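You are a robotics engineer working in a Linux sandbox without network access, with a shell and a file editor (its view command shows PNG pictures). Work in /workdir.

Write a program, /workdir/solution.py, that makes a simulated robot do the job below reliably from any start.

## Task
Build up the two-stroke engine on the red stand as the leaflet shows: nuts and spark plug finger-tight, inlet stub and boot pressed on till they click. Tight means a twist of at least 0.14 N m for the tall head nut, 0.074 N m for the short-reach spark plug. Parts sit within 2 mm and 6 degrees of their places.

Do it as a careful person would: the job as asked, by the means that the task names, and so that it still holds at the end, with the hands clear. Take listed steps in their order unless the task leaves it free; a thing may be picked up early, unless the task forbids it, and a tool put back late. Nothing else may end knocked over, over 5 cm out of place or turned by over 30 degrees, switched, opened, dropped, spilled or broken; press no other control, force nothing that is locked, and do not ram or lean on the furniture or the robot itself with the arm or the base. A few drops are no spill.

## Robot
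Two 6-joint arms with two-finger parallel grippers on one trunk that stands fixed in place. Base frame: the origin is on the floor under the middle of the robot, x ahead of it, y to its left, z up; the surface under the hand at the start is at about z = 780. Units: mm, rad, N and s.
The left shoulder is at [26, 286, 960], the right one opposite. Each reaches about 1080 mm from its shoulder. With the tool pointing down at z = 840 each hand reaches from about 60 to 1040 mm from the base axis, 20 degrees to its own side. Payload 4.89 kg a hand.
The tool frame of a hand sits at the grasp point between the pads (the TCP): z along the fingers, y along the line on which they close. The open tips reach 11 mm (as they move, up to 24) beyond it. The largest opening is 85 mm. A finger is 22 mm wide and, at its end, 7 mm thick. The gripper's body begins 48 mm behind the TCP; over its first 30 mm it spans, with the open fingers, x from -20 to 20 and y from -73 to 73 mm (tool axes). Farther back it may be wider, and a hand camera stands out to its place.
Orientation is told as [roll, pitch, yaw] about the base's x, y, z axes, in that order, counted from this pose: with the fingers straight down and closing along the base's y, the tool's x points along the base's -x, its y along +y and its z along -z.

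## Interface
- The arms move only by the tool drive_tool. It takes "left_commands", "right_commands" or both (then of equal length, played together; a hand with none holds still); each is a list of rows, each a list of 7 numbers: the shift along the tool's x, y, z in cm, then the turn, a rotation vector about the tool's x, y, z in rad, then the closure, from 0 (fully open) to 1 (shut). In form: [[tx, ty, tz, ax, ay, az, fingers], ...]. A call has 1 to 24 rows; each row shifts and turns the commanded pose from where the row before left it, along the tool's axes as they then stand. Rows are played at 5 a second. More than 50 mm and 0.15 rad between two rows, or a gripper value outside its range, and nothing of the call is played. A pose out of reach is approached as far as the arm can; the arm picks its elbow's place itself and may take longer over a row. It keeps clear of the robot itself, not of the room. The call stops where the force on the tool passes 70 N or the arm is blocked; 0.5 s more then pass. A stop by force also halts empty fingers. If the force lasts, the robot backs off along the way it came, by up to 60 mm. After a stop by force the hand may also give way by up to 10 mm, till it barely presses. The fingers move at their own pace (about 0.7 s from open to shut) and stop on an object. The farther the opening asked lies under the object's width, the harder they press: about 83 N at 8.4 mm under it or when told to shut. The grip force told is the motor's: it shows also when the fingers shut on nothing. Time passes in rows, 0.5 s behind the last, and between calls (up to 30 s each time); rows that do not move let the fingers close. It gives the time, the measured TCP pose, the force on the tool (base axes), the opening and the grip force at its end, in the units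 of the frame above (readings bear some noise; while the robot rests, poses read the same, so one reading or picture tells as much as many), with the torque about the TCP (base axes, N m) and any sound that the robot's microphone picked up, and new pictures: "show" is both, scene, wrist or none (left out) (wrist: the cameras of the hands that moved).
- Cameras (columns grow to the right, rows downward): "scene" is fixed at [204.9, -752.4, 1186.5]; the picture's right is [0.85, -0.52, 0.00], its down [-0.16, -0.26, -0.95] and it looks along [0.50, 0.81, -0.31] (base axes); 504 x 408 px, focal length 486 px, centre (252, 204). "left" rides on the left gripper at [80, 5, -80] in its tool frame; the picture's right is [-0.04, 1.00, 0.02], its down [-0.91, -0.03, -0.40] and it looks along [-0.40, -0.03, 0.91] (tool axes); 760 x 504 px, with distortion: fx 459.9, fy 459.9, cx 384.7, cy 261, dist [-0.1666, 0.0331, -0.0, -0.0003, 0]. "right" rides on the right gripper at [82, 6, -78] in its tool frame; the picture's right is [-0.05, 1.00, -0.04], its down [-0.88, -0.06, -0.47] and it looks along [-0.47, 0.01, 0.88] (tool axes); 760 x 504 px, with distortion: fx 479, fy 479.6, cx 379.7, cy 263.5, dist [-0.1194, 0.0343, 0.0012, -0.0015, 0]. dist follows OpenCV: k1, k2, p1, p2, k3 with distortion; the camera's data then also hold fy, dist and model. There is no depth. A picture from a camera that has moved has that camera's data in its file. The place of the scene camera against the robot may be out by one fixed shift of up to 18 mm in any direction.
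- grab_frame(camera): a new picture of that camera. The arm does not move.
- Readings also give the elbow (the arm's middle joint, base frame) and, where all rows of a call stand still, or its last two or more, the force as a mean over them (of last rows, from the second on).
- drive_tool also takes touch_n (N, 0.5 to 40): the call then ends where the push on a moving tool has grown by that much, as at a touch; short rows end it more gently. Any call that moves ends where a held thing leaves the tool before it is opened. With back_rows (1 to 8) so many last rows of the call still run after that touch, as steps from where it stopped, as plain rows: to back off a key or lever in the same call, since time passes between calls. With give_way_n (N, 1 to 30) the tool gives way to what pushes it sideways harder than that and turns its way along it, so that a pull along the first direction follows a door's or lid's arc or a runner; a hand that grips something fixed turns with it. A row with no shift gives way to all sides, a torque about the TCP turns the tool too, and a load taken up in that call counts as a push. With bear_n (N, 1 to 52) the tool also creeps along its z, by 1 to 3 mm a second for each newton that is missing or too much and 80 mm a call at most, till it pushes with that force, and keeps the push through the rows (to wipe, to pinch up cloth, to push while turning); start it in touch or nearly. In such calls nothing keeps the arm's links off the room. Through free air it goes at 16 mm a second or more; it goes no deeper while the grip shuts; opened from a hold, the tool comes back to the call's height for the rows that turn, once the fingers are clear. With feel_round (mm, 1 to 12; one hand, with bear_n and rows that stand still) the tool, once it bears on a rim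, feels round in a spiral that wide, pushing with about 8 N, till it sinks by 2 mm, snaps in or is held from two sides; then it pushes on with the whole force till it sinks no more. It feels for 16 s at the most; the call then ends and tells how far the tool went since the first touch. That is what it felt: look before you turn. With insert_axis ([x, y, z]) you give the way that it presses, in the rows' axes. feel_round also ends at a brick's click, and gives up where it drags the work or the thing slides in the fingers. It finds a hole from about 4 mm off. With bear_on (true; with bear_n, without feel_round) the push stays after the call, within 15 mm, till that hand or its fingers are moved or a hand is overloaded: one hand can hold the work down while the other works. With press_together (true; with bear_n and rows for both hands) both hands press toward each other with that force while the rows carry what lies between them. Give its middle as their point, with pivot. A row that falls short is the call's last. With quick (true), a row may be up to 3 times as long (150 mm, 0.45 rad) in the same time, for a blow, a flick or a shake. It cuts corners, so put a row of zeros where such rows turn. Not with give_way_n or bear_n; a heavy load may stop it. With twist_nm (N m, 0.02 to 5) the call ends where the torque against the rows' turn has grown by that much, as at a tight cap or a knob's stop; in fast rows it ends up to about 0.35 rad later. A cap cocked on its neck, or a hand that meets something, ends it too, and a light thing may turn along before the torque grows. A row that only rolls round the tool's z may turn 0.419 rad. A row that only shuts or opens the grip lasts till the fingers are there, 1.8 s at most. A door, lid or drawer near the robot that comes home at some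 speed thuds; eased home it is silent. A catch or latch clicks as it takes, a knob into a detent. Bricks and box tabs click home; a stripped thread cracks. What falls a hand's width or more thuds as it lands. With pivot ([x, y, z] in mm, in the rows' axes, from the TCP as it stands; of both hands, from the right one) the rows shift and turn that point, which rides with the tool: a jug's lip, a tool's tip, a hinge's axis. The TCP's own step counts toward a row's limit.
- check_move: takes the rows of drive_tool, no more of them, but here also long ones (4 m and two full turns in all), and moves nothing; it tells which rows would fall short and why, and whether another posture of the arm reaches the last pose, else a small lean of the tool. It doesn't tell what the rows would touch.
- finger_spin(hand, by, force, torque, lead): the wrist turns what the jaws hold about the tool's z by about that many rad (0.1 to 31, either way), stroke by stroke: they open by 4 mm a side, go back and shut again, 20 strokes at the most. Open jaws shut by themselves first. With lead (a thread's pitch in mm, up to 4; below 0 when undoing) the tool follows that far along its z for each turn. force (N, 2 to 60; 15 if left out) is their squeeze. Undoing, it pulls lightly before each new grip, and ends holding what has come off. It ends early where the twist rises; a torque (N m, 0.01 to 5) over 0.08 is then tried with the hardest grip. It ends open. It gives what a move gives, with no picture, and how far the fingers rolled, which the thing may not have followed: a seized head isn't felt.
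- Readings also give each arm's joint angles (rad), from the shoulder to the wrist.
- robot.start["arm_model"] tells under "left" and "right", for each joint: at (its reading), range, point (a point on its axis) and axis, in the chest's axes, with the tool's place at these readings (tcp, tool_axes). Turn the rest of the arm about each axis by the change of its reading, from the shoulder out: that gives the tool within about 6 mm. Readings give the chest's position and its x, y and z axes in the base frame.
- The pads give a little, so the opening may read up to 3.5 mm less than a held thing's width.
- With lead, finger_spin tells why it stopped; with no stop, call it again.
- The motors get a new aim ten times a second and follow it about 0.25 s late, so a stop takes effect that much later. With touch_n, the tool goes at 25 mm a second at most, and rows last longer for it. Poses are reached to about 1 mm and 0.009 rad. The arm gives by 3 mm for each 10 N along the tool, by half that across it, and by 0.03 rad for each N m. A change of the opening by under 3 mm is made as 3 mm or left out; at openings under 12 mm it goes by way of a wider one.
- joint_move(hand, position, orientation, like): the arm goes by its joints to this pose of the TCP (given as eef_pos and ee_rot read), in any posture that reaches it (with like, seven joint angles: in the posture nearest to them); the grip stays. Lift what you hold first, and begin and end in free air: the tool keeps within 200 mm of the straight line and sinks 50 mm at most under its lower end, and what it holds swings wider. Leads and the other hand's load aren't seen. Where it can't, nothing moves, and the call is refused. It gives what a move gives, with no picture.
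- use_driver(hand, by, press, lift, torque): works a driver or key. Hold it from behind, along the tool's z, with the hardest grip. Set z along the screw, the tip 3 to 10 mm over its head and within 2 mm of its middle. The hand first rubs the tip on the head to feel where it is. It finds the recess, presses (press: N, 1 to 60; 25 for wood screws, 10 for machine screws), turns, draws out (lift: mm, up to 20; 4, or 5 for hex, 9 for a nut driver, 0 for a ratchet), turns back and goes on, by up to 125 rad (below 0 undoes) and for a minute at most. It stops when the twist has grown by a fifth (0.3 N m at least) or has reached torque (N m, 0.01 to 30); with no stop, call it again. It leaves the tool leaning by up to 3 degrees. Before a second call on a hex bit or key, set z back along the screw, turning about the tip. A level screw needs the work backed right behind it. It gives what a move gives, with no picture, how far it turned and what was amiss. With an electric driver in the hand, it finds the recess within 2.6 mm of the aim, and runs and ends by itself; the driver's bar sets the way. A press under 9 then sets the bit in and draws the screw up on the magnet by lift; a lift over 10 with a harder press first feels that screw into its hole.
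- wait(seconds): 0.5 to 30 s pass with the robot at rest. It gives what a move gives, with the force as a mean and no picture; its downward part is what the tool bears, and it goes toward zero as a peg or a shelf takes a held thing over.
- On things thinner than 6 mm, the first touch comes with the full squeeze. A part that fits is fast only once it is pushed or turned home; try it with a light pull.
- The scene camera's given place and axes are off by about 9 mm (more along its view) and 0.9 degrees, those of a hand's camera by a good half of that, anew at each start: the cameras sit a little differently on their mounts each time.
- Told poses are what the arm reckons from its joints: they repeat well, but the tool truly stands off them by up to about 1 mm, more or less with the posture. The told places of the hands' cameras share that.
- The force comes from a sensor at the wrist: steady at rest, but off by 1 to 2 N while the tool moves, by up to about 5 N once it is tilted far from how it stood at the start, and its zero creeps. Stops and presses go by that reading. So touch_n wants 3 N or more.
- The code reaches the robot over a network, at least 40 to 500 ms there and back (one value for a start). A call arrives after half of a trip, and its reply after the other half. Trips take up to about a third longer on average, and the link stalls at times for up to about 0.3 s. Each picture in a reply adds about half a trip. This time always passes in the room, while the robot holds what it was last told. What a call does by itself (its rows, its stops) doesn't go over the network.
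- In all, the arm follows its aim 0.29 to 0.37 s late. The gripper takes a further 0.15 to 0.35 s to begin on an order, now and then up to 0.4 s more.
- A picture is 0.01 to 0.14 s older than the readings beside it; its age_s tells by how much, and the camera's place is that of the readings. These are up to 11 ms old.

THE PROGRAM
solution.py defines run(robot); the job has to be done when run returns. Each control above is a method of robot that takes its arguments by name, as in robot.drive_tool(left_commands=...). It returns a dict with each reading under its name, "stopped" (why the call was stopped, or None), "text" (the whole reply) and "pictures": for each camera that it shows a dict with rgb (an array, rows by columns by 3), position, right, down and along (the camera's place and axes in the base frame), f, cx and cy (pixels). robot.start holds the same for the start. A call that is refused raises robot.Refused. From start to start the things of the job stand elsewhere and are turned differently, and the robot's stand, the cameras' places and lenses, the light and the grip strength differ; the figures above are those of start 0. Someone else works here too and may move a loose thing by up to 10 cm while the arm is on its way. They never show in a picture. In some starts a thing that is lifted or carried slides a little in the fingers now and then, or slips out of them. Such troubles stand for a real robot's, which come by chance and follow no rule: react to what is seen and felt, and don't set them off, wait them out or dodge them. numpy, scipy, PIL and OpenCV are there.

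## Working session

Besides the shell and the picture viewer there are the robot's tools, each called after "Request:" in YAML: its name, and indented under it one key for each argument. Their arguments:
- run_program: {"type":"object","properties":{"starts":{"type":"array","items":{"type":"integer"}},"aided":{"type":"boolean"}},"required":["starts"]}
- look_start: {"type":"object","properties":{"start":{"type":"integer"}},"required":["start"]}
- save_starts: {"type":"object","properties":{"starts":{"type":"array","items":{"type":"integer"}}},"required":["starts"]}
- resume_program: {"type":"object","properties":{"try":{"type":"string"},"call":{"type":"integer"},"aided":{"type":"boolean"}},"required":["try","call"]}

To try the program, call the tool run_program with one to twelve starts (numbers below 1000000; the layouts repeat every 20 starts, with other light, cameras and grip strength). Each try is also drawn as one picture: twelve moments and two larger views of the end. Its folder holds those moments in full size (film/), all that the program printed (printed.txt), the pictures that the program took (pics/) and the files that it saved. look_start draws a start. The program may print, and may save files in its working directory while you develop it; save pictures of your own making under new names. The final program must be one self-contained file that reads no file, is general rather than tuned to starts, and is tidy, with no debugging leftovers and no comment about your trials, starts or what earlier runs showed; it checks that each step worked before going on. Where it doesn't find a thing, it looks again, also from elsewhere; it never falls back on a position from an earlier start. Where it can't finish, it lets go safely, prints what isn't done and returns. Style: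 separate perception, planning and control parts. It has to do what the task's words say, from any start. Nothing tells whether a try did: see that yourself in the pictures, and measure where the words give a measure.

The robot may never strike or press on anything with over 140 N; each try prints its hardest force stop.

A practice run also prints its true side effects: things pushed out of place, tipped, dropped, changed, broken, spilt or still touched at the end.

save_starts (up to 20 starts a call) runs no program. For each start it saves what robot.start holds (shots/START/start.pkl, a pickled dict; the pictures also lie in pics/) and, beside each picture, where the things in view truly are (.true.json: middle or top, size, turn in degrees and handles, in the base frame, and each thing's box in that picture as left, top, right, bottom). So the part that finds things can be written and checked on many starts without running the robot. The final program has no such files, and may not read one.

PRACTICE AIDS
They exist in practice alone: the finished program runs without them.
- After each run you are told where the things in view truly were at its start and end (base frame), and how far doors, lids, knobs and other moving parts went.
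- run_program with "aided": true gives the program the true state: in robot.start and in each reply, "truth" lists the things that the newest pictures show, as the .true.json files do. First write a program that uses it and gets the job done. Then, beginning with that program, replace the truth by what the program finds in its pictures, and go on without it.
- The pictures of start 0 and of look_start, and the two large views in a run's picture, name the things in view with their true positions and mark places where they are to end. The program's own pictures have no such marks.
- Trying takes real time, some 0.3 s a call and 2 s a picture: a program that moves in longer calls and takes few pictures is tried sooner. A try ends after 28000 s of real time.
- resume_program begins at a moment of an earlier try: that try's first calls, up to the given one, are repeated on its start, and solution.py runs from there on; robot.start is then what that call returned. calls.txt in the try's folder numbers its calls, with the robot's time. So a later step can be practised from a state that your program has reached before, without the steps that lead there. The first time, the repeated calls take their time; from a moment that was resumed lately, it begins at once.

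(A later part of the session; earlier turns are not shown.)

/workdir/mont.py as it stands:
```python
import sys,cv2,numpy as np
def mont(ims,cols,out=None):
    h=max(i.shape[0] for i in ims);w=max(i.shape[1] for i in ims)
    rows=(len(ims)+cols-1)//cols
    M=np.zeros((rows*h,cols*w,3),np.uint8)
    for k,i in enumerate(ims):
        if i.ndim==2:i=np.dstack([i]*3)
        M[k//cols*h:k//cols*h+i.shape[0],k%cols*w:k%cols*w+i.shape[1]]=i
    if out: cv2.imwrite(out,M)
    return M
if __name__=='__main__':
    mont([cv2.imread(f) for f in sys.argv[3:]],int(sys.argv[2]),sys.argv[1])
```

```bash
cd /workdir && cat src/a_geometry.py src/b_camera.py src/d_fit.py
```

```text
"""Builds up the top end of a two-stroke engine with two arms.

The file has five parts: geometry, perception, planning, control and the job itself.
Lengths are in mm and angles in rad, in the robot's base frame unless told otherwise.
"""
import re
from copy import copy
from dataclasses import dataclass, field, replace
from functools import cached_property, lru_cache
from itertools import product

import cv2
import numpy as np
from scipy import ndimage
from scipy.linalg import block_diag
from scipy.optimize import least_squares
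from scipy.sparse import coo_matrix
from scipy.sparse.csgraph import connected_components
from scipy.spatial.transform import Rotation

# =====================================================================================
# Geometry
# =====================================================================================

UP = np.array([0.0, 0.0, 1.0])
FLAT = np.array([1.0, 1.0, 0.0])
FINGERS_DOWN = np.diag([-1.0, 1.0, -1.0])


def norm(v):
    return np.linalg.norm(v, axis=-1)


def unit(v):
    v = np.asarray(v, float)
    return v / np.maximum(norm(v), 1e-12)[..., None]


def turn(vector):
    return Rotation.from_rotvec(vector).as_matrix()


def turn_z(angle):
    c, s = np.cos(angle), np.sin(angle)
    return np.array([[c, -s, 0.0], [s, c, 0.0], [0.0, 0.0, 1.0]])


def turn_y(angle):
    c, s = np.cos(angle), np.sin(angle)
    return np.array([[c, 0.0, s], [0.0, 1.0, 0.0], [-s, 0.0, c]])


def turn_vector(matrix):
    return Rotation.from_matrix(matrix).as_rotvec()


def turn_between(a, b):
    """The shortest rotation that takes direction a to direction b."""
    axis = np.cross(a, b)
    return turn(unit(axis) * np.arctan2(norm(axis), np.dot(a, b)))


def wrap(angle, period=2 * np.pi):
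    return (angle + period / 2) % period - period / 2


def heading(v):
    return np.arctan2(v[1], v[0])


def at_height(p, z):
    return np.array([p[0], p[1], z], float)


def tool_axes(yaw, lean=0.0):
    """Tool orientation whose fingers lean by `lean` from straight down toward the heading `yaw`."""
    return turn_z(yaw) @ turn_y(-lean) @ FINGERS_DOWN


@dataclass
class Pose:
    """A rigid frame with a uniform scale."""
    p: np.ndarray
    R: np.ndarray = field(default_factory=lambda: np.eye(3))
    scale: float = 1.0

    def __call__(self, points):
        return np.asarray(points, float) @ self.R.T * self.scale + self.p

    def __matmul__(self, other):
        return Pose(self(other.p), self.R @ other.R, self.scale * other.scale)

    def inverse(self):
        return Pose(-self.R.T @ self.p / self.scale, self.R.T, 1 / self.scale)

    def shifted(self, by):
        return Pose(self.p + by, self.R, self.scale)

    @property
    def yaw(self):
        return heading(self.R[:, 0])

    @property
    def axis(self):
        return self.R[:, 2]

    @property
    def tilt(self):
        return np.arccos(np.clip(self.R[2, 2], -1, 1))


# =====================================================================================
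# Perception: cameras
# =====================================================================================

class Mount:
    """How a hand camera truly sits, relative to the place that the robot tells for it."""

    def __init__(self):
        self.error = Pose(np.zeros(3))


class View:
    """One picture with its camera model."""

    def __init__(self, picture, mount):
        self.rgb = np.ascontiguousarray(picture["rgb"], np.uint8)
        self.mount = mount
        axes = np.array([picture["right"], picture["down"], picture["along"]], float).T
        self.told = Pose(np.array(picture["position"], float), Rotation.from_matrix(axes).as_matrix())
        self.focal = np.array([picture["f"], picture.get("fy", picture["f"])], float)
        self.centre = np.array([picture["cx"], picture["cy"]], float)
        self.dist = np.array(picture.get("dist", np.zeros(5)), float)
        self.free = np.ones(self.rgb.shape[:2], np.uint8)
        self._grains = {}

    @property
    def pose(self):
        return self.told @ self.mount.error

    @cached_property
    def tones(self):
        """Brightness and two colour contrasts, relative to the brightness round about."""
        r, g, b = np.moveaxis(cv2.GaussianBlur(self.rgb.astype(np.float32), (0, 0), 0.7), 2, 0)
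        grey = (r + g + b) / 3
        return np.dstack([grey, r - g, (r + g) / 2 - b]) / (cv2.blur(grey, (41, 41)) + 20)[..., None]

    @cached_property
    def edges(self):
        """Thin edges, as the cosine and sine of twice their normal's angle, times how clear they are."""
        dx, dy = (cv2.Sobel(self.tones, cv2.CV_32F, *order, scale=0.125) for order in ((1, 0), (0, 1)))
        doubled = np.sum((dx + 1j * dy) ** 2, 2)
        power, angle = np.abs(doubled), np.angle(doubled) / 2
        pixels = np.dstack(np.meshgrid(np.arange(dx.shape[1]), np.arange(dx.shape[0])))
        normal = np.dstack([np.cos(angle), np.sin(angle)])
        crest = (power >= sample(power, pixels + normal)) & (power > sample(power, pixels - normal))
        doubled *= crest * self.free / (power + 0.05 ** 2)
        return np.dstack([doubled.real, doubled.imag])

    def grain(self, blur):
        """The edges, smeared over so many pixels."""
        if blur not in self._grains:
            smeared = cv2.GaussianBlur(self.edges, (0, 0), blur) * (2.5 * blur)
            self._grains = {blur: smeared / np.maximum(norm(smeared), 1)[..., None]}
        return self._grains[blur]

    def project(self, points):
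        pose = self.pose
        q = (np.asarray(points, float) - pose.p) @ pose.R
        depth = np.maximum(q[..., 2], 1.0)
        x, y = q[..., 0] / depth, q[..., 1] / depth
        k1, k2, p1, p2, k3 = self.dist
        r2 = np.minimum(x * x + y * y, 2.0)
        radial = 1 + r2 * (k1 + r2 * (k2 + r2 * k3))
        u = x * radial + 2 * p1 * x * y + p2 * (r2 + 2 * x * x)
        v = y * radial + p1 * (r2 + 2 * y * y) + 2 * p2 * x * y
        return np.stack([u, v], -1) * self.focal + self.centre

    def camera_rays(self, pixels):
        seen = (np.asarray(pixels, float).reshape(-1, 1, 2) - self.centre) / self.focal
        flat = cv2.undistortPointsIter(seen, np.eye(3), self.dist, None, None, (cv2.TERM_CRITERIA_COUNT, 30, 0))
        return unit(np.c_[flat[:, 0], np.ones(len(flat))])

    def on_level(self, pixels, z):
        """Where the rays through these pixels meet the level plane at height z."""
        pose = self.pose
        rays = self.camera_rays(pixels) @ pose.R.T
        return pose.p + rays * ((z - pose.p[2]) / rays[:, 2:])

    def sees(self, pixels):
        """Which pixels lie inside the picture and are not covered by the hand."""
        return sample(self.free, pixels, cv2.INTER_NEAREST, cv2.BORDER_CONSTANT) > 0


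def sample(image, pixels, how=cv2.INTER_LINEAR, border=cv2.BORDER_REPLICATE):
    count = pixels.size // 2
    padded = np.zeros((count // 256 + 1, 256, 2), np.float32)
    padded.reshape(-1, 2)[:count] = pixels.reshape(-1, 2)
    values = cv2.remap(image, padded, None, how, borderMode=border)
    return values.reshape(-1, *image.shape[2:])[:count].reshape(pixels.shape[:-1] + image.shape[2:])


def feature_tracks(views):
    """Points seen in several views, as arrays of (track number, view number, ray in the camera)."""
    sift = cv2.SIFT_create(1500, contrastThreshold=0.012)
    rays, descriptors = [], []
    for view in views:
        grey = cv2.cvtColor(view.rgb, cv2.COLOR_RGB2GRAY)
        keys, described = sift.detectAndCompute(grey, cv2.erode(view.free, np.ones((15, 15))))
        small = [i for i, key in enumerate(keys) if key.size < 14]
        rays.append(view.camera_rays(np.array([keys[i].pt for i in small]) - 0.25))
        descriptors.append(described[small])
    first = np.cumsum([0] + [len(r) for r in rays])
    links = []
    for a in range(len(views)):
        for b in range(a):
            matches = cv2.BFMatcher().knnMatch(descriptors[a], descriptors[b], k=2)
            pairs = np.array([(m.queryIdx, m.trainIdx) for m, n in matches if m.distance < 0.75 * n.distance], int)
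            pairs = pairs.reshape(-1, 2)
            one, two = views[a].pose, views[b].pose
            across = unit(np.cross(rays[a][pairs[:, 0]] @ one.R.T, rays[b][pairs[:, 1]] @ two.R.T))
            links.append(pairs[np.abs(across @ (one.p - two.p)) < 30] + first[[a, b]])
    links = np.vstack(links)
    graph = coo_matrix((np.ones(len(links)), links.T), shape=(first[-1], first[-1]))
    track = connected_components(graph, directed=False)[1]
    owner = np.repeat(np.arange(len(views)), np.diff(first))
    counts = np.zeros((track.max() + 1, len(views)), int)
    np.add.at(counts, (track, owner), 1)
    keep = ((counts.max(1) == 1) & (counts.sum(1) > 1))[track]
    return track[keep], owner[keep], np.vstack(rays)[keep]


def triangulate(track, origins, rays):
    across = np.eye(3) - rays[:, :, None] * rays[:, None, :]
    lhs = np.tile(np.eye(3) * 1e-9, (track.max() + 1, 1, 1))
    rhs = np.zeros((track.max() + 1, 3, 1))
    np.add.at(lhs, track, across)
    np.add.at(rhs, track, across @ origins[:, :, None])
    return np.linalg.solve(lhs, rhs)[track, :, 0]


def calibrate(views):
    """Sets the views' mount so that their rays meet. Returns the points seen and their spread in pixels."""
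    track, owner, rays = feature_tracks(views)
    places = np.array([view.told.p for view in views])
    axes = np.array([view.told.R for view in views])

    def misses(x, use):
        origins = (places + axes @ x[:3])[owner[use]]
        world = np.einsum("nij,nj->ni", (axes @ turn(x[3:] / 500))[owner[use]], rays[use])
        points = triangulate(track[use], origins, world)
        return (unit(points - origins) - world) * views[0].focal[0], points

    x = np.zeros(6)
    every = np.ones(len(track), bool)
    for limit, softness in ((25, 2.0), (4, 0.7), (1.8, 0.4)):
        miss, points = misses(x, every)
        wrong = (norm(miss) > limit) | (np.abs(points[:, 2] - 860) > 160)
        use = ~np.isin(track, track[wrong])
        x = least_squares(lambda x: np.r_[misses(x, use)[0].ravel(), x / 50], x, loss="soft_l1", f_scale=softness).x
    views[0].mount.error = Pose(x[:3], turn(x[3:] / 500))
    miss, points = misses(x, use)
    return points, np.median(norm(miss))


# =====================================================================================
# Perception: laying shapes over pictures
# =====================================================================================

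def visible_edges(shape, pose, view, covers=()):
    """The shape's edge points in a view: places on the shape, pixels and normals in the picture."""
    points, tangents = shape.outline_from(pose.inverse()(view.pose.p))
    pixels = view.project(pose(points))
    step = view.project(pose(points + 0.5 * tangents)) - pixels
    keep = view.sees(pixels) & (norm(step) > 0.05 * view.focal[0] / norm(pose.p - view.pose.p))
    for body, place in covers:
        inside = place.inverse()
        keep &= ~body.hides(inside(pose(points)), inside(view.pose.p))
    return points[keep], pixels[keep], unit(step[keep])[:, ::-1] * [1, -1]


def edge_offsets(view, pixels, normals, reach):
    """For each point, the distance along its normal to the most fitting edge, and how clear that is (0 to 1)."""
    steps = np.arange(-reach - 1, reach + 1.01, 0.5)
    line = pixels[:, None] + steps[None, :, None] * normals[:, None]
    along = (normals[:, ::-1] * [1, -1])[:, None]
    before, at, after = (sample(view.tones, line + k * along) for k in (-1, 0, 1))
    mean = (before + at + after) / 3
    across = np.sum((mean[:, 2:] - mean[:, :-2]) ** 2, 2)
    askew = np.sum((after - before) ** 2, 2)[:, 1:-1] / 4
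    slope = np.sqrt(np.maximum(across - 3 * askew, 0))
    peak = (slope[:, 1:-1] >= slope[:, :-2]) & (slope[:, 1:-1] > slope[:, 2:])
    clarity = peak * slope[:, 1:-1] ** 2 / (slope[:, 1:-1] ** 2 + 0.04 ** 2)
    best = np.argmax(clarity * slope[:, 1:-1] ** 0.3 * np.exp(-0.5 * (steps[2:-2] / reach) ** 2), 1)
    rows = np.arange(len(best))
    a, b, c = (np.sqrt(across[rows, best + k]) for k in range(3))
    return steps[best + 2] + 0.5 * np.clip((c - a) / (2 * (2 * b - a - c) + 1e-9), -1, 1), clarity[rows, best]


def support(shape, pose, views, covers=()):
    """The share (0 to 1) of the shape's visible edges that the pictures bear out."""
    scores = [np.zeros(8)]
    for view in views:
        _, pixels, normals = visible_edges(shape, pose, view, covers)
        if len(pixels):
            sharpness = max(0.9, 0.35 * view.focal[0] / norm(pose.p - view.pose.p))
            offsets, clarity = edge_offsets(view, pixels, normals, round(2 * sharpness))
            scores.append(clarity * np.exp(-0.5 * (offsets / sharpness) ** 2))
    return float(np.concatenate(scores).mean())


def likeness(kind, pose, views):
    """How well (0 to 1) the colour seen there suits the kind."""
    points = pose(kind.middle + 0.8 * (kind.shape.skin[::3] - kind.middle))
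    pixels = [view.project(points) for view in views]
    colours = np.vstack([sample(view.rgb, at)[view.sees(at)] for view, at in zip(views, pixels)])
    if not len(colours):
        return 0.0
    r, g, b = np.median(colours, 0)
    tint = np.array([r - g, (r + g) / 2 - b]) / ((r + g + b) / 3 + 10)
    return float(np.exp(-(norm(tint - kind.tint) / (0.42 + 0.3 * norm(kind.tint))) ** 4))


def nudged(pose, x, about):
    """The pose shifted by x[:3], and turned by x[3:6] and scaled by exp(x[6]) about a point of its own."""
    R, scale = turn(x[3:6]) @ pose.R, pose.scale * np.exp(x[6])
    return Pose(pose(about) + x[:3] - R @ about * scale, R, scale)


def leeway(shift, spin, size=0.0, axes=np.eye(3)):
    """How far a guessed pose may be off: along three axes, about them, and in its scale."""
    return block_diag(axes * shift, axes * spin, size)


def fit(shape, guess, views, doubt, covers=(), reaches=(6, 4, 3, 2, 2), about=None):
    """Moves the shape from a guessed pose onto the pictures' edges, within the leeway `doubt`."""
    about = shape.edges[:, 0].mean(0) if about is None else about
    x = np.zeros(7)
    for reach in reaches:
        pose = nudged(guess, doubt @ x, about)
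        slopes, offsets, weights = [np.zeros((1, 7))], [[0.0]], [[0.0]]
        for view in views:
            points, pixels, normals = visible_edges(shape, pose, view, covers)
            if len(points):
                offset, clarity = edge_offsets(view, pixels, normals, reach)
                world = pose(points)
                pull = np.einsum("knj,nj->nk", view.project(world + 0.1 * np.eye(3)[:, None]) - pixels, normals) / 0.1
                arm = world - pose(about)
                slopes.append(np.c_[pull, np.cross(arm, pull), np.sum(arm * pull, 1)])
                offsets.append(offset)
                weights.append(clarity)
        slopes, offsets, weights = np.vstack(slopes) @ doubt, np.concatenate(offsets), np.concatenate(weights)
        step = np.zeros(7)
        for softness in np.array([1.0, 0.6, 0.4, 0.3, 0.25]) * reach:
            weighted = slopes.T * (weights / (1 + ((offsets - slopes @ step) / softness) ** 2) ** 2)
            step = np.linalg.solve(weighted @ slopes + 4 * np.eye(7), weighted @ offsets - 4 * x)
        x += step
    return nudged(guess, doubt @ x, about)
```

```bash
cd /workdir && cat src/e_search.py src/e_world.py src/f_plan.py src/f_room.py
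```

```text
# =====================================================================================
# Perception: finding things
# =====================================================================================

def grid(centre, reach, step):
    """Level places in a rectangle round the centre."""
    xs, ys = (np.arange(-(r // step), r // step + 1) * step for r in np.broadcast_to(reach, 2))
    return centre + np.stack(np.meshgrid(xs, ys, [0.0]), -1).reshape(-1, 3)


def resting(kind, R, scale, perch=0.0):
    """The pose in which a thing, turned so, rests on level ground with its middle over the origin."""
    pose = Pose(-R @ kind.middle * scale, R, scale)
    return pose.shifted(UP * (perch * scale - pose(kind.shape.skin)[:, 2].min()))


def stances(kind, scale):
    """All the ways in which a thing may stand or lie."""
    poses = []
    for tilt in np.radians(kind.tilts):
        sector = 2 * np.pi if tilt else 2 * np.pi / kind.folds if kind.folds else 0.0
        count = max(1, round(sector * (kind.height / 2 if tilt else kind.radius) / (1.5 * kind.step)))
        for perch in kind.perches:
            poses += [resting(kind, turn_z(sector * k / count) @ turn_y(tilt), scale, perch) for k in range(count)]
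    return poses


def busiest(kind, places, views, share):
    """That share of the places at which the pictures show the most edges."""
    total, seen = np.zeros(len(places)), np.full(len(places), 0.3)
    for view in views:
        pixels = view.project(places + kind.middle)
        size = int(max(2 * kind.radius, kind.height) * view.focal[0] / norm(places.mean(0) - view.pose.p)) + 3
        total += np.sqrt(np.abs(sample(cv2.blur(norm(view.edges) ** 2, (size, size)), pixels))) * view.sees(pixels)
        seen += view.sees(pixels)
    return places[np.argsort(-total / seen)[:max(5000, int(share * len(places)))]]


def sweep(shape, poses, places, views, step, count):
    """Tries every pose at every place, and returns the best few, no two of them close together."""
    scores = np.zeros((len(places), len(poses)))
    seen = np.full(len(places), 0.7)
    tiles = np.unique((places[:, :2] - places[:, :2].min(0)) // 130, axis=0, return_inverse=True)[1].ravel()
    for view in views:
        grain = view.grain(round(max(1.0, 0.6 * step * view.focal[0] / norm(places.mean(0) - view.pose.p)), 1))
        inside = view.sees(view.project(places))
        seen += inside
        for tile in np.unique(tiles[inside]):
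            members = np.flatnonzero(inside & (tiles == tile))
            middle = places[members].mean(0)
            for k, pose in enumerate(poses):
                points, tangents = shape.outline_from(pose.inverse()(view.pose.p - middle), shape.detail)
                points, ahead = pose(points), pose(points + tangents)
                angles = 2 * heading((view.project(middle + ahead) - view.project(middle + points)).T)
                found = sample(grain, view.project(places[members, None] + points))
                scores[members, k] -= (found[..., 0] @ np.cos(angles) + found[..., 1] @ np.sin(angles)) / len(points)
    best, rating = scores.argmax(1), scores.max(1) / seen
    found = []
    while len(found) < count and rating.max() > 0:
        k = rating.argmax()
        found.append(poses[best[k]].shifted(places[k]))
        rating[norm(places - places[k]) < 2.5 * step] = 0
    return found


def rated(kind, pose, views, covers=()):
    return Thing(kind, pose, support(kind.shape, pose, views, covers) * likeness(kind, pose, views))


def best_of(things):
    return max(things, key=lambda thing: thing.score)


def refine(kind, guess, views, covers=(), rise=2.0, tilt=0.05):
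    """The thing that the pictures show near the guessed pose."""
    doubt = leeway((4, 4, rise), (tilt, tilt, 0.2))
    return rated(kind, fit(kind.shape, guess, views, doubt, covers, (8, 5, 3, 2, 2)), views, covers)


def right_way_round(thing, views, covers=(), **how):
    """Chooses among the poses in which the thing would look nearly the same."""
    kind = thing.kind
    lying = bool(abs(thing.pose.axis[2]) < 0.7)
    for across, angles in ((True, (-20, 20) * lying), (True, (180,) * kind.two_ended), (False, kind.twists)):
        pose = thing.pose
        hinge = pose.axis if not across else unit(np.cross(UP, pose.axis)) if lying else pose.R[:, 1]
        guesses = [nudged(pose, np.r_[0, 0, 0, hinge * angle, 0], kind.middle) for angle in np.radians(angles)]
        thing = best_of([thing] + [refine(kind, guess, views, covers, **how) for guess in guesses])
    return thing


def grounded(thing, ground_z, views):
    """The thing at rest on level ground, unless the pictures clearly show it otherwise."""
    kind, pose = thing.kind, thing.pose
    tilt = min(np.radians(kind.tilts), key=lambda tilt: abs(tilt - pose.tilt))
    R = turn(unit(np.cross(UP, pose.axis)) * (tilt - pose.tilt)) @ pose.R
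    rest = resting(kind, R, pose.scale).shifted(at_height(thing.middle, ground_z))
    level = refine(kind, rest, views, rise=0.02, tilt=0.001)
    if kind.height > 20 or abs(rest(kind.middle)[2] - thing.middle[2]) > 3:
        level = refine(kind, Pose(thing.middle - R @ kind.middle * pose.scale, R, pose.scale), views, tilt=0.0)
    return level if level.score > 0.88 * thing.score else thing


def candidates(kind, places, views, scale, count, covers=()):
    """The likeliest things of a kind that rest at any of these places."""
    guesses = sweep(kind.shape, stances(kind, scale), busiest(kind, places, views, 0.2), views, kind.step, 3 * count + 4)
    things = sorted((refine(kind, guess, views, covers) for guess in guesses), key=lambda thing: -thing.score)
    return [right_way_round(thing, views, covers) for thing in things[:count + 2]]


def overlap(one, other):
    """Whether the two things would have to share some space."""
    def within(a, b):
        core = a.pose(a.kind.middle + 0.7 * (a.kind.shape.skin - a.kind.middle))
        return np.mean(b.kind.shape.distance(b.pose.inverse()(core)) < -1) > 0.35
    return within(one, other) or within(other, one) or (one.kind is other.kind and norm(one.middle - other.middle) < 8)


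def find_things(wanted, places_for, views, scale, known=(), covers=()):
    """Finds up to so many things of each kind, leaving out those known already."""
    found = []
    seen = [thing for kind, count in wanted.items()
            for thing in candidates(kind, places_for(kind.step), views, scale, count, covers)]
    for thing in sorted(seen, key=lambda thing: -thing.score):
        room = sum(other.kind is thing.kind for other in found) < wanted[thing.kind]
        if room and not any(overlap(thing, other) for other in [*found, *known]):
            found.append(thing)
    return found


def look_again(thing, view, covers):
    """The thing as one close picture shows it, if it has stayed within a finger's breadth of where it was."""
    kind, pose = thing.kind, thing.pose
    doubt = leeway((3, 3, 0.0), (0, 0, 0.2 * bool(kind.folds or pose.tilt > 0.3)))
    guesses = [pose] + sweep(kind.shape, [pose.shifted(-thing.middle)], grid(thing.middle, 10, 2), [view], 2, 2)
    poses = [fit(kind.shape, guess, [view], doubt, covers, (10, 7, 5, 3, 2, 2)) for guess in guesses]
    seen = best_of(rated(kind, pose, [view], covers) for pose in poses)
    if kind.two_ended and abs(pose.axis[2]) < 0.15:
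        swapped = nudged(seen.pose, np.r_[0, 0, 0, UP * np.pi, 0], kind.middle)
        other = rated(kind, fit(kind.shape, swapped, [view], doubt, covers), [view], covers)
        return other if other.score > 1.1 * seen.score else seen
    return seen


def in_fingers(kind, held, tool, upright, view):
    """The thing in the fingers, in the tool's frame. `upright` are the room's axes in that frame as it was gripped."""
    guess = tool @ held
    snug = leeway((0.7, 0.7, 0.01), (0.001, 0.001, 0.03), axes=tool.R @ upright)
    best = rated(kind, fit(kind.shape, guess, [view], snug, (), (8, 6, 4, 3, 2, 2)), [view])
    return replace(best, pose=tool.inverse() @ best.pose)


# =====================================================================================
# Perception: what is known of the bench
# =====================================================================================

def spot_engine(view, table_z):
    """The engine, roughly, in one picture from afar."""
    places = busiest(CRANKCASE, grid(view.on_level([view.centre], table_z)[0], 280, 9), [view], 0.5)
    guesses = sweep(CRANKCASE.shape, stances(CRANKCASE, 1.0), places, [view], 9, 6)
    return measure_engine(guesses, [view], 0)


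def measure_engine(guesses, views, rise):
    doubt = leeway((9, 9, rise), (0, 0, 0.2), 0.05)
    poses = [fit(CRANKCASE.shape, guess, views, doubt, (), (12, 9, 6, 4, 3, 2, 2), np.zeros(3)) for guess in guesses]
    return best_of(rated(CRANKCASE, pose, views) for pose in poses)


def find_engine(rough, views):
    """The engine's place and size, from calibrated views and a rough pose."""
    poses = [Pose(UP * z, rough.R, size) for size in (0.95, 1.0, 1.05) for z in range(-24, 25, 6)]
    return measure_engine(sweep(CRANKCASE.shape, poses, grid(rough.p, 48, 6), views, 6, 3), views, 9)


class Bench:
    """The engine with the parts put on it so far, the two boards, and the parts that still lie about."""

    def __init__(self, engine):
        self.engine = engine                    # its pose; the origin is on the table
        self.fitted = {}                        # for each step done, the part's pose in the engine's frame
        self.boards = {}
        self.loose = []

    def engine_shape(self):
        shape = Shape().join(CRANKCASE.shape)
        for step, pose in self.fitted.items():
            shape.join(step.kind.shape, pose)
        return shape

    def covers(self):
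        return [(self.engine_shape(), self.engine)]

    def bodies(self, things):
        return self.covers() + [(thing.kind.shape, thing.pose) for thing in [*self.boards.values(), *things]]

    def relief(self, centre, cell, *without):
        bodies = self.bodies(thing for thing in self.loose if thing not in without)
        known = np.vstack([[(0, -700, 0), (0, 700, 0)]] + [pose(shape.corners[0]) for shape, pose in bodies])
        return Relief(self.engine.p[2], bodies, centre, cell, known)

    def seat(self, step):
        """The pose in which the step's part belongs."""
        foot = np.array(step.seat, float)
        for done, pose in self.fitted.items():
            if done.kind is step.on:
                foot[:2] = pose(UP * (foot[2] + step.meets - pose.p[2]))[:2]
        return self.engine @ Pose(foot)

    def follow_engine(self, views, about, covers=(), shift=4.0):
        """Corrects the engine's pose by what the pictures show of it round a point: its stand can slide."""
        about = self.engine.inverse()(about)
        shape = self.engine_shape().near(about, 110)
        doubt = leeway((shift, shift, 0.0), (0, 0, shift / 100))
        reaches = (12, 8, 5, 3, 2, 2) if shift > 1 else (4, 3, 2, 2)
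        poses = [self.engine, fit(shape, self.engine, views, doubt, covers, reaches, about)]
        self.engine = max(poses, key=lambda pose: support(shape, pose, views, covers))

    def on_seat(self, step, views):
        """The part that the pictures show on the step's seat, or on the way down to it."""
        kind, seat, covers = step.kind, self.seat(step), self.covers()
        doubt = leeway((1, 1, 2), (0.01, 0.01, 0.3 if kind.twists and not kind.folds else 0.03))
        heights = np.arange(0, min(step.meets, 13), 3)
        guesses = [seat @ Pose(UP * z, turn_z(np.radians(twist))) for z in heights
                   for twist in (0, *kind.twists * (not kind.folds))]
        return best_of(rated(kind, fit(kind.shape, guess, views, doubt, covers, (4, 3, 2, 2)), views, covers)
                       for guess in guesses)

    def search(self, wanted, centre, reach, views, known=()):
        """Finds things that rest on the table, the tray or the engine, or across a low edge."""
        ground = Relief(self.engine.p[2], self.covers() + [(TRAY.shape, self.boards[TRAY].pose)], centre, 2.0, cells=400)

        def places_for(step):
            places = grid(at_height(centre, 0), reach, step)
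            low, high = ground.heights(places, -6), ground.heights(places, 20)
            edge = (high - low > 4) & (high - low < 14)
            levels = np.r_[ground.heights(places), high[edge], (low + high)[edge] / 2]
            return np.vstack([places, places[edge], places[edge]]) + np.outer(levels, UP)

        fitted = [Thing(step.kind, self.engine @ pose) for step, pose in self.fitted.items()]
        known = [*known, *self.loose, *self.boards.values(), *fitted, Thing(CRANKCASE, self.engine)]
        found = find_things(wanted, places_for, views, self.engine.scale, known)
        return [grounded(thing, ground.heights(thing.middle[None])[0], views) for thing in found]

    def find_tray(self, centre, views):
        places = grid(at_height(centre, self.engine.p[2]), 150, TRAY.step)
        guesses = sweep(TRAY.shape, stances(TRAY, self.engine.scale), places, views, TRAY.step, 8)
        level = dict(rise=0.0, tilt=0.0)
        return best_of(right_way_round(refine(TRAY, guess, views, **level), views, **level) for guess in guesses)

    def place_rack(self):
        """The rack lies under the two gaskets."""
        base, head = (next(thing.pose.p for thing in self.loose if thing.kind is kind) for kind in (BASE_GASKET, HEAD_GASKET))
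        scale = self.engine.scale
        self.boards[RACK] = Thing(RACK, Pose(base - UP * RACK.height * scale, turn_z(heading(base - head)), scale))

    def free_spots(self, without, count):
        """Places on and beside the tray where a thing can be put down, each with how crowded it is."""
        tray = self.boards[TRAY].pose
        relief = self.relief(tray.p, 2.0, without)
        spots = tray(grid(np.array([40.0, 0.0, 0.0]), (140, 100), 10))
        spots[:, 2] = relief.heights(spots)
        spots = spots[(relief.heights(spots, 14) - relief.heights(spots, -14) < 0.5) & (spots[:, 2] < tray.p[2] + 11)]
        room = sum(relief.heights(spots, r) - relief.heights(spots, -min(r, 32)) < 0.5 for r in (20, 26, 32, 40, 50))
        crowding, found = 0.4 * (5 - room) + norm(spots - without.middle) / 1000, []
        for k in np.argsort(crowding):
            if len(found) < count and all(norm(spots[k] - spot) > 35 for spot, _ in found):
                found.append((spots[k], crowding[k]))
        return found


# =====================================================================================
# Planning: what an arm can reach
# =====================================================================================

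class Linkage:
    """The arm's geometry, for the posture with the elbow up in which it starts."""

    def __init__(self, model, chest):
        points, axes = np.array(model["point"], float), np.array(model["axis"], float)
        self.base = points[0] + chest
        self.offset = (points[6] - points[0]) @ axes[1]
        self.hand = abs((np.array(model["tcp"]) - points[5]) @ axes[6])
        self.wrist = abs((points[6] - points[5]) @ axes[5])
        self.span = norm(points[3] - points[0]) + norm(points[4] - points[3])

    def neutral(self, p, axis):
        """The tool's axes with the last joint at zero, the normal of the arm's plane and the forearm's end."""
        centre = p - self.hand * axis
        out = (centre - self.base) * FLAT
        normal = turn_z(heading(out) - np.arcsin(np.clip(self.offset / norm(out), -1, 1)))[:, 1]
        x = unit(np.cross(normal, axis))
        return np.array([x, np.cross(axis, x), axis]).T, normal, centre + self.wrist * x - self.offset * normal

    def roll(self, pose):
        return heading(self.neutral(pose.p, pose.axis)[0].T @ pose.R[:, 0])

    def reaches(self, pose):
        _, normal, forearm_end = self.neutral(pose.p, pose.axis)
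        return (168 < norm(forearm_end - self.base) < self.span - 4 and abs(normal @ pose.axis) < 0.85
                and abs(self.roll(pose)) < 2.9)

    def knuckles(self, pose):
        """Points on the housings of the three wrist joints."""
        _, normal, forearm_end = self.neutral(pose.p, pose.axis)
        middles = np.array([pose.p - self.hand * pose.axis, forearm_end + self.offset * normal, forearm_end])
        return (middles[:, None] + 62 * unit(list(product((-1, 0, 1), repeat=3)))).reshape(-1, 3)

    def strain(self, pose):
        """A small cost for poses near the joints' limits."""
        _, normal, forearm_end = self.neutral(pose.p, pose.axis)
        stretch = max(0.0, norm(forearm_end - self.base) - self.span + 60) / 30
        return 0.03 * self.roll(pose) ** 2 + 2 * (normal @ pose.axis) ** 4 + stretch ** 2

    def between(self, start, goal, step):
        """Poses along a straight line on which the last joint turns within its range."""
        swing = turn_vector(turn_between(start.axis, goal.axis))
        first, last = self.roll(start), self.roll(goal)
        count = int(np.ceil(max(norm(goal.p - start.p) / step, np.hypot(norm(swing), last - first) / 0.12, 1)))
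        poses = []
        for share in np.arange(1, count + 1) / count:
            p = start.p + share * (goal.p - start.p)
            axes = self.neutral(p, turn(share * swing) @ start.axis)[0]
            poses.append(Pose(p, axes @ turn_z(first + share * (last - first))))
        return poses


# =====================================================================================
# Planning: room for the hand
# =====================================================================================

class Relief:
    """The heights of all that stands on the bench, on a square grid round a centre."""

    def __init__(self, table_z, bodies, centre, cell, known=None, cells=1200):
        self.cell, self.origin = cell, centre[:2] - cell * cells / 2
        heights = np.full((cells, cells), table_z, np.float32)
        for corners in sorted((pose(c) for shape, pose in bodies for c in shape.corners), key=lambda c: c[:, 2].max()):
            self._fill(heights, corners, corners[:, 2].max())
        if known is not None:
            # Away from the ground that has been looked over, tall things may stand.
            away = cv2.distanceTransform(self._fill(np.ones((cells, cells), np.uint8), known, 0), cv2.DIST_L2, 3)
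            heights = np.maximum(heights, np.float32(table_z) + np.clip(2 * (away * cell - 90), 0, 300))
        self._grown = {0: heights}

    def _fill(self, image, points, value):
        outline = np.round((points[:, :2] - self.origin) / self.cell * 16).astype(np.int32)
        return cv2.fillConvexPoly(image, cv2.convexHull(outline), float(value), shift=4)

    def heights(self, points, margin=0):
        """The height under each point, with every outline grown (or shrunk) by the margin."""
        if margin not in self._grown:
            size = 2 * round(abs(margin) / self.cell) + 1
            form = cv2.MORPH_ELLIPSE if size < 60 else cv2.MORPH_RECT
            reshape = cv2.dilate if margin > 0 else cv2.erode
            self._grown[margin] = reshape(self._grown[0], cv2.getStructuringElement(form, (size, size)))
        heights = self._grown[margin]
        columns, rows = np.clip(np.round((points[:, :2] - self.origin) / self.cell), 0, len(heights) - 1).astype(int).T
        return heights[rows, columns]

    def rise(self, points, margin=0):
        """How far the points would have to be raised to be clear."""
        return float(np.max(self.heights(points, margin) - points[:, 2]))


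def box_points(low, high, spacing):
    points = np.array(list(product(*(np.linspace(a, b, int((b - a) / spacing) + 2) for a, b in zip(low, high)))))
    return points[(np.isclose(points, low) | np.isclose(points, high)).any(1)]


@lru_cache(maxsize=None)
def hand_points(width):
    """Points on the gripper and its camera, in the tool's frame."""
    finger = np.vstack([box_points((-half, near, back), (half, far, tip), spacing)
                        for (half, near, far, back, tip), spacing in zip(finger_boxes(width), (2, 2.5, 4, 4))])
    bevel = np.abs(finger[:, 0]) + finger[:, 2] > tip_reach(width) + 9.4
    body = [np.c_[disc(78, sides=60), np.full(60, z)] for z in range(-80, -200, -8)]
    return np.vstack([finger[~bevel], finger[~bevel] * [1, -1, 1], *body, box_points((40, -22, -120), (66, 22, -92), 4),
                      box_points((64, -24, -115), (108, 28, -66), 4)])


def arm_points(linkage, pose, width):
    return np.vstack([pose(hand_points(round(width))), linkage.knuckles(pose)])


def route(linkage, relief, start, goal, width, carried=np.zeros((0, 3))):
    """Poses that lead up, across and down to the goal, well over all that stands in between."""
    ends = [Pose(at_height(pose.p, max(start.p[2], goal.p[2])), pose.R) for pose in (start, goal)]
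    rise = max(relief.rise(np.vstack([arm_points(linkage, pose, width), pose(carried)]), 16)
               for pose in [ends[0], *linkage.between(*ends, 15.0)])
    return [pose.shifted(UP * max(0.0, rise + 18)) for pose in ends] + [goal]


def viewpoints(linkage, camera, target, distance, angles):
    """Tool poses within reach that turn the camera on the target. Each pair of angles is a yaw and a lean."""
    outward = heading(target - linkage.base)
    for yaw, lean in angles:
        R = tool_axes(outward + yaw, lean)
        pose = Pose(target - R @ camera(unit([0, -0.12, 1]) * distance), R)
        if linkage.reaches(pose):
            yield pose


def upright_over(place, width, linkage, relief):
    """The pose with the fingers straight down at this place that leaves the hand the most room."""
    poses = filter(linkage.reaches, (Pose(place, tool_axes(yaw)) for yaw in np.arange(0, 6.2, 0.26)))
    return min(poses, key=lambda pose: max(0.0, relief.rise(arm_points(linkage, pose, width), 10)) + linkage.strain(pose))
```

```bash
cd /workdir && cat src/f_steps.py; cat dev/data.py
```

```text
# =====================================================================================
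# Planning: the leaflet's steps, and how to take each part to its seat
# =====================================================================================

@dataclass(eq=False)
class Step:
    """One part to be put on. Heights are those of the part's foot over its seat."""
    kind: Kind
    seat: tuple                 # in the engine's frame
    meets: float                # height at which it meets the stud, spigot or hole that guides it
    rests: float = 0.0          # height at which it stays till it is pressed or turned home
    may_fall: float = 0.0       # how far it may slide down by itself, where the fingers can't follow
    on: Kind = CRANKCASE        # the part that centres it
    pitch: float = 0.0          # of its thread
    torque: float = 0.0         # N m; well over the least that counts as tight
    clicks: bool = False


STEPS = [
    Step(REED, (INLET[0], 0, 55), 25, may_fall=12),
    Step(STUB, (INLET[0], 0, 84), 11, rests=1.3, on=REED, clicks=True),
    *[Step(DOWEL, (x, y, 87), 103, may_fall=90) for x, y in STUDS[:2]],
    Step(BASE_GASKET, (0, 0, 92), 98, may_fall=40),
    Step(BARREL, (0, 0, 80.2), 96.8),
    Step(HEAD_GASKET, (0, 0, 159.2), 30.8, may_fall=8),
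    Step(HEAD, (0, 0, 160), 30),
    *[Step(WASHER, (x, y, 176), 14, may_fall=12) for x, y in STUDS],
    *[Step(NUT, (x, y, 177.6), 12.4, rests=7.6, pitch=1.0, torque=0.26) for x, y in STUDS],
    Step(PLUG, (0, 0, 160.9), 10.3, rests=7.4, on=HEAD, pitch=1.25, torque=0.16),
    Step(BOOT, (0, 0, 200.6), 21.3, rests=1.6, on=PLUG, clicks=True),
]


@dataclass(frozen=True)
class Grip:
    """A way to hold a part, told by a spot on its axis (or in its wall) that comes between the pads."""
    width: float
    angle: float                # between the fingers and the axis; the camera is on the low side if above 0
    height: float               # of the spot over the part's foot
    past: float                 # how far the tips go past the spot
    aside: float                # how far the spot lies toward the camera
    cost: float
    sides: int = 24             # from how many sides round the axis it can be taken
    wall: float = 0.0           # the spot's distance from the axis
    endwise: bool = False       # whether the pads press on the part's two ends


def grips(width, angles, heights, pasts, asides=(0,), cost=0.0, wall=0.0, **rest):
    """Every mix of these choices, with the camera on either side. Later choices cost more."""
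    found = []
    for choice in product(*map(enumerate, (angles, heights, pasts, asides))):
        ranks, (angle, height, past, aside) = zip(*choice)
        for sign in (1, -1):
            extra = 0.5 * sum(ranks) + 0.3 * (sign * angle < 0)
            found.append(Grip(width, sign * angle, height, past, sign * aside, cost + extra, wall=sign * wall, **rest))


ACROSS = np.pi / 2
GRIPS = {
    REED: grips(21.7, [0], [33], [2.5]) + grips(21.7, [0.6, 1.0], [35], [3.5], [7], 1.0)
    + grips(46, [0, 0.6, 0.9, 1.25, 2.0], [27], [4], [0, 7], 1.5, sides=2),
    STUB: grips(30.6, [0], [17, 24], [5], [0, 6]) + grips(30.6, [0.5, 0.85, 1.1], [22], [4], cost=1.0)
    + grips(30.6, [ACROSS, 2.3], [16], [4], cost=2.0) + grips(32, [ACROSS], [16], [0], cost=2.0, endwise=True),
    DOWEL: grips(9.9, [0.5], [10.5, 11.5], [2.5], [4, 7]) + grips(9.9, [0], [9, 12], [3], [0, 7], 1.0)
    + grips(9.9, [1.25, ACROSS], [9], [1.5], cost=1.0) + grips(14, [ACROSS], [7], [1], [0, 7], 2.0, endwise=True),
    BASE_GASKET: grips(76, [0], [0], [3.5], sides=4) + grips(76, [0.25], [0], [4.5], cost=1.5, sides=4),
    BARREL: grips(24.4, [0], [59], [4], sides=4, wall=29.8) + grips(24.4, [0.3], [66], [4], cost=1.5, sides=4, wall=29.8),
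    HEAD_GASKET: grips(76, [0], [0], [3], sides=4) + grips(76, [0.25], [0], [4], cost=1.0, sides=4),
    HEAD: grips(22.9, [0], [17], [4], sides=2, wall=30.8) + grips(22.9, [0.3], [19], [4], cost=1.5, sides=2, wall=30.8),
    WASHER: grips(15, [0], [0], [2], [0, 4, 7]) + grips(15, [0], [0], [0], cost=3.0),
    NUT: grips(14, [0, 0.5], [14], [5, 2], [0, 7]) + grips(14, [1.07, 1.25], [13, 15.5], [1])
    + grips(14, [ACROSS], [10], [1.5], [0, 8, -8, 13, -13], 1.0) + grips(14, [2.07, 2.3], [7], [1], cost=1.5)
    + grips(20, [ACROSS], [10], [1, -2.5], [0, 7], 1.5, endwise=True),
    PLUG: grips(12.4, [0], [46], [6]) + grips(12.4, [1.07, 0.85, 1.25], [42, 47], [4, 1.5])
    + grips(12.4, [ACROSS], [40], [2], [0, 8], 1.5) + grips(23, [ACROSS], [22], [3], [0, 7, -7], 2.0)
    + grips(61, [ACROSS], [30.5], [3], [0, 7], 3.0, endwise=True),
    BOOT: grips(19, [0], [38], [6]) + grips(19, [1.07, 0.85, 1.25], [33, 37], [4, 1.5])
    + grips(20.6, [ACROSS, 2.07, 2.3], [20, 10, 32], [3], cost=1.5) + grips(44, [ACROSS], [22], [2], [0, 7], 2.0, endwise=True),
}
SQUEEZE = {STUB: 4, BOOT: 4, HEAD_GASKET: 3, BARREL: 9, HEAD: 9, REED: 6, DOWEL: 6, WASHER: 6, NUT: 7, PLUG: 6}
CRAMP = {7: 0.0, 4: 0.3, 2.5: 0.8, 1.5: 2.0, 0.5: 5.0, 0: 9.0, -1.5: 20.0}   # cost of having so many mm to spare


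@dataclass
class Grasp:
    grip: Grip
    held: Pose                  # the part in the tool's frame
    cost: float
    opening: float = OPEN

    @property
    def width(self):
        return self.grip.width * self.held.scale

    def tool_at(self, part):
        tool = part @ self.held.inverse()
        return Pose(tool.p, tool.R)


@dataclass
class Placing:
    part: Pose
    fall: float                 # how far over that pose the fingers have to let go
    cost: float


@dataclass
class Transfer:
    cost: float = np.inf
    thing: Thing = None
    grasp: Grasp = None
    placing: Placing = None
    to_seat: bool = True


def cheapest(options, default=None):
    return min(options, key=lambda option: option.cost, default=default)


def grasps(thing):
    """The ways to grip the thing from above with the fingers closing about level, the best first."""
    pose, found = thing.pose, []
    for grip in GRIPS[thing.kind]:
        first = heading(pose.R[2]) if grip.sides > 4 else 0.0
        for k in range(grip.sides):
            R = tool_axes(first + 2 * np.pi * k / grip.sides, grip.angle) @ turn_z(ACROSS * grip.endwise)
            _, closing, down = (pose.R @ R)[2]
            if abs(closing) < 0.36 and down < -0.6:
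                spot = (UP * grip.height + grip.wall * R[:, 1]) * pose.scale
                tool = Pose(spot - R @ [grip.aside, 0, tip_reach(grip.width * pose.scale) - grip.past], R)
                cost = grip.cost + 12 * abs(closing) + 3 * (1 + down) * grip.endwise
                found.append(Grasp(grip, replace(tool.inverse(), scale=pose.scale), cost))
    return sorted(found, key=lambda grasp: grasp.cost)


def with_room(grasp, thing, linkage, relief):
    """The grasp with the opening that fits where the thing lies, and what that costs; None if there is no room."""
    tool, found = grasp.tool_at(thing.pose), []
    if linkage.reaches(tool):
        shut = arm_points(linkage, tool, grasp.width)
        for gap, extra in ((8, 0.0), (4, 0.8)):
            opening = min(grasp.width + gap, OPEN)
            points = arm_points(linkage, tool, opening)
            for margin, cramp in CRAMP.items():
                if relief.rise(points, margin) < 0.6 and relief.rise(shut, min(margin, 0)) < 0.6:
                    found.append(replace(grasp, opening=opening, cost=grasp.cost + extra + cramp + linkage.strain(tool)))
                    break
    return cheapest(found)


def placings(grasp, poses, may_fall, linkage, relief):
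    """Those of the poses to which the part can be taken when it is held so."""
    for pose in poses:
        tool = grasp.tool_at(pose)
        above = tool.shifted(UP * (relief.heights(pose.p[None], 40)[0] + 15 - pose.p[2]))
        if linkage.reaches(tool) and linkage.reaches(above):
            points = arm_points(linkage, tool, min(grasp.width + 7, OPEN))
            strain = linkage.strain(above) + 10 * max(0.0, tool.axis[2] + 0.4)
            for margin in (7, 4, 2.5, 1.5):
                fall = max(0.0, relief.rise(points, margin))
                if fall <= may_fall + 0.6:
                    yield Placing(pose, fall, CRAMP[margin] + 0.12 * fall + strain)


def turned_about(pose, middle, count):
    """The pose, turned in so many even steps about the upright through a point."""
    turns = [turn_z(2 * np.pi * k / count) for k in range(count)]
    return [Pose(middle - R @ middle, R) @ pose for R in turns]


class Planner:
    """Chooses, for one step and one arm, which thing to take, how, and where to."""

    def __init__(self, bench, step, linkage):
        self.bench, self.step, self.linkage = bench, step, linkage
        seat = bench.seat(step).shifted(UP * step.rests * bench.engine.scale)
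        self.seats = turned_about(seat, seat.p, step.kind.folds or 24)
        self.relief = bench.relief(seat.p, 0.5)
        self._placings = {}

    def placing(self, grasp):
        return cheapest(placings(grasp, self.seats, self.step.may_fall * self.bench.engine.scale, self.linkage, self.relief))

    def direct(self, thing, relief):
        """The best way to take the thing straight to its seat."""
        best = Transfer()
        for grasp in grasps(thing):
            key = (grasp.grip, tuple(grasp.held.R[0].round(2)) if thing.kind.folds else None)
            if grasp.cost >= best.cost:
                break
            if key not in self._placings:
                self._placings[key] = self.placing(grasp)
            placing = self._placings[key]
            grasp = placing and grasp.cost + placing.cost < best.cost and with_room(grasp, thing, self.linkage, relief)
            if grasp and grasp.cost + placing.cost < best.cost:
                best = Transfer(grasp.cost + placing.cost, thing, grasp)
        return replace(best, placing=self.placing(best.grasp)) if best.grasp else best

    def detour(self, thing):
        """The best way to move the thing to a free spot, from which it is easier to take."""
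        kind, relief = thing.kind, self.bench.relief(thing.middle, 0.5, thing)
        options = sorted(filter(None, (with_room(grasp, thing, self.linkage, relief) for grasp in grasps(thing))),
                         key=lambda grasp: grasp.cost)
        tilt = min(np.radians(kind.tilts), key=lambda tilt: abs(tilt - thing.pose.tilt))
        best = Transfer()
        for grasp, (spot, crowding) in product(options[:4], self.bench.free_spots(thing, 3)):
            side = grasp.held.R[2] if grasp.grip.angle else -thing.pose.R[2]
            rest = resting(kind, turn_y(tilt) @ turn_z(-heading(side)), thing.pose.scale).shifted(spot)
            for placing in placings(grasp, turned_about(rest, spot, 8), 1.5, self.linkage, relief):
                cost = 2.0 + grasp.cost + crowding + placing.cost
                if cost < best.cost and kind is self.step.kind:
                    cost += self.direct(Thing(kind, placing.part), relief).cost
                if cost < best.cost:
                    best = Transfer(cost, thing, grasp, placing, to_seat=False)
        return best

    def choose(self):
        things = [thing for thing in self.bench.loose if thing.kind is self.step.kind]
        best = cheapest([self.direct(thing, self.bench.relief(thing.middle, 0.5, thing)) for thing in things], Transfer())
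        if best.cost > 4.5 and len(self.step.kind.tilts) > 1:
            best = cheapest([best, *map(self.detour, things)])
        if best.cost > 6:
            best = cheapest([best, *(self.clearing(thing, other) for thing in things for other in self.bench.loose
                                     if 0 < norm(other.middle - thing.middle) < 70 and len(other.kind.tilts) > 1)])
        return best

    def clearing(self, thing, other):
        """Moves another thing out of the way of the one that is wanted."""
        freed = self.direct(thing, self.bench.relief(thing.middle, 0.5, thing, other))
        if freed.cost > 4.5:
            return Transfer()
        detour = self.detour(other)
        return replace(detour, cost=detour.cost + freed.cost)


import glob,pickle,sys,os,time,json
sys.path.insert(0,'/workdir')
from mont import mont
for f in sorted(glob.glob('/workdir/src/*.py')): exec(compile(open(f).read(),f,'exec'))
KINDS={k.name:k for k in list(globals().values()) if isinstance(k,Kind)}; SHAPES={n:k.shape for n,k in KINDS.items()}
np.set_printoptions(precision=2,suppress=True,linewidth=170)
def survey(s):
    d=[x for x in glob.glob(f'/workdir/runs/00[567]_start{s}')][0]
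    L=pickle.load(open(d+'/log.pkl','rb')); fs=sorted(glob.glob(d+'/pics/*.png'))[3:]
    M={'left':Mount(),'right':Mount()}; out=[]
    for e,f in zip(L['log'],fs):
        assert e['side'] in f
        v=View(dict(e['cam'],rgb=cv2.imread(f)[:,:,::-1]),M[e['side']]); v.tag=e['tag']; v.side=e['side']; v.read=e['read']; v.target=e['target']
        v.tool=Pose(np.array(e['read'][v.side+'_eef_pos']),Rotation.from_euler('xyz',e['read'][v.side+'_ee_rot']).as_matrix()@FINGERS_DOWN)
        if 'mask_hand' in globals(): mask_hand(v,v.tool,85)
        out.append(v)
    cf=f'/workdir/dev/cal/{s}.pkl'
    if os.path.exists(cf):
        for k,(p,R) in pickle.load(open(cf,'rb')).items(): M[k].error=Pose(p,R)
    return out,L['truth']
def scale_of(T):
    nom={'finn':(84,97,79),'gree':(76,76),'cyli':(84,84,24),'reed':(40,46,40),'rubb':(31,31,32)}
    a=np.array([(x,n) for t in T for x,n in zip(t.get('size',()),nom.get(t['name'][:4],()))]); return a[:,0]@a[:,1]/(a[:,1]@a[:,1])
def rect(v,pose,z,x0,x1,y0,y1,k=4,grid=10):
    X,Y=np.meshgrid(np.arange(x0,x1,1/k),np.arange(y1,y0,-1/k))
    im=sample(v.rgb,v.project(pose(np.dstack([X,Y,X*0+z]))),cv2.INTER_CUBIC,cv2.BORDER_CONSTANT)[:,:,::-1].copy()
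    for x in range(-300,300,grid):
        for y in range(-300,300,grid): cv2.circle(im,(int((x-x0)*k),int((y1-y)*k)),2 if x==0 or y==0 else 1,(0,255,0) if x*y else (255,0,0),-1)
    return im
def tpose(T,name,i=0):
    t=[t for t in T if t['name'].startswith(name)][i]
    return Pose(np.array([*t['centre'][:2],t['foot_top_z'][0]]),turn_z(np.radians(t['yaw'])),scale_of(T))
def runview(f,mount):
    return View(dict(json.load(open(f+'.json')),rgb=cv2.imread(f+'.png')[:,:,::-1]),mount)
def overlay(v,items,k=2,half=None,covers=(),centre=None,gain=1):
    im=cv2.resize(v.rgb[:,:,::-1],None,fx=k,fy=k,interpolation=cv2.INTER_CUBIC); allp=[]
    if gain!=1: im=cv2.convertScaleAbs(im,alpha=gain)
    for sh,po in items:
        sh=SHAPES[sh] if isinstance(sh,str) else sh
        _,px,n=visible_edges(sh,po,v,covers); allp.append(v.project(po(sh.edges[:,0].mean(0))))
        if not len(px): continue
        o,c=edge_offsets(v,px,n,2.)
        for p,g in zip(px,c*np.exp(-.5*o*o/.81)): cv2.circle(im,tuple(np.round(((p+.5)*k-.5)*8).astype(int)),7,(0,255,0) if g>.4 else (255,0,255),-1,cv2.LINE_AA,3)
    if half:
        c=(np.mean(allp,0) if centre is None else v.project(centre))*k
        im=cv2.warpAffine(im,np.array([[1,0,round(half-c[0])],[0,1,round(half-c[1])]],float),(2*half,2*half))
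    return im
def label(im,t,y=14):
    im=np.ascontiguousarray(im); cv2.putText(im,str(t),(3,y),0,.45,(0,0,0),3); cv2.putText(im,str(t),(3,y),0,.45,(255,255,255),1); return im
def loadrun(d,cal=None,skip=3):
    d=glob.glob(f'/workdir/runs/{d}')[0]
    L=pickle.load(open(d+'/log.pkl','rb')); fs=sorted(f for f in glob.glob(d+'/pics/*.png') if 'scene' not in f and '/000_' not in f)
    fs.sort(key=lambda f:int(os.path.basename(f).split('_')[0]))
    M={'left':Mount(),'right':Mount()}; out=[]
    for k,(p,r) in (cal or {}).items(): M[k].error=Pose(np.array(p),turn(r))
    for e,f in zip(L,fs[-len(L):]):
        assert e['side'] in f
        v=runview(f[:-4],M[e['side']]); v.tag=e['tag']; v.side=e['side']; v.tool=Pose(*e['tool']); v.width=e['width']; v.e=e; v.file=f
        mask_hand(v,v.tool,v.width); out.append(v)
    return out
CAL0={'right':([-2.136, 2.876, -7.143],[0.001668, -0.000711, -0.004118]),'left':([3.497, -7.458, 10.053],[0.006438, 0.002906, 0.005642])}
```

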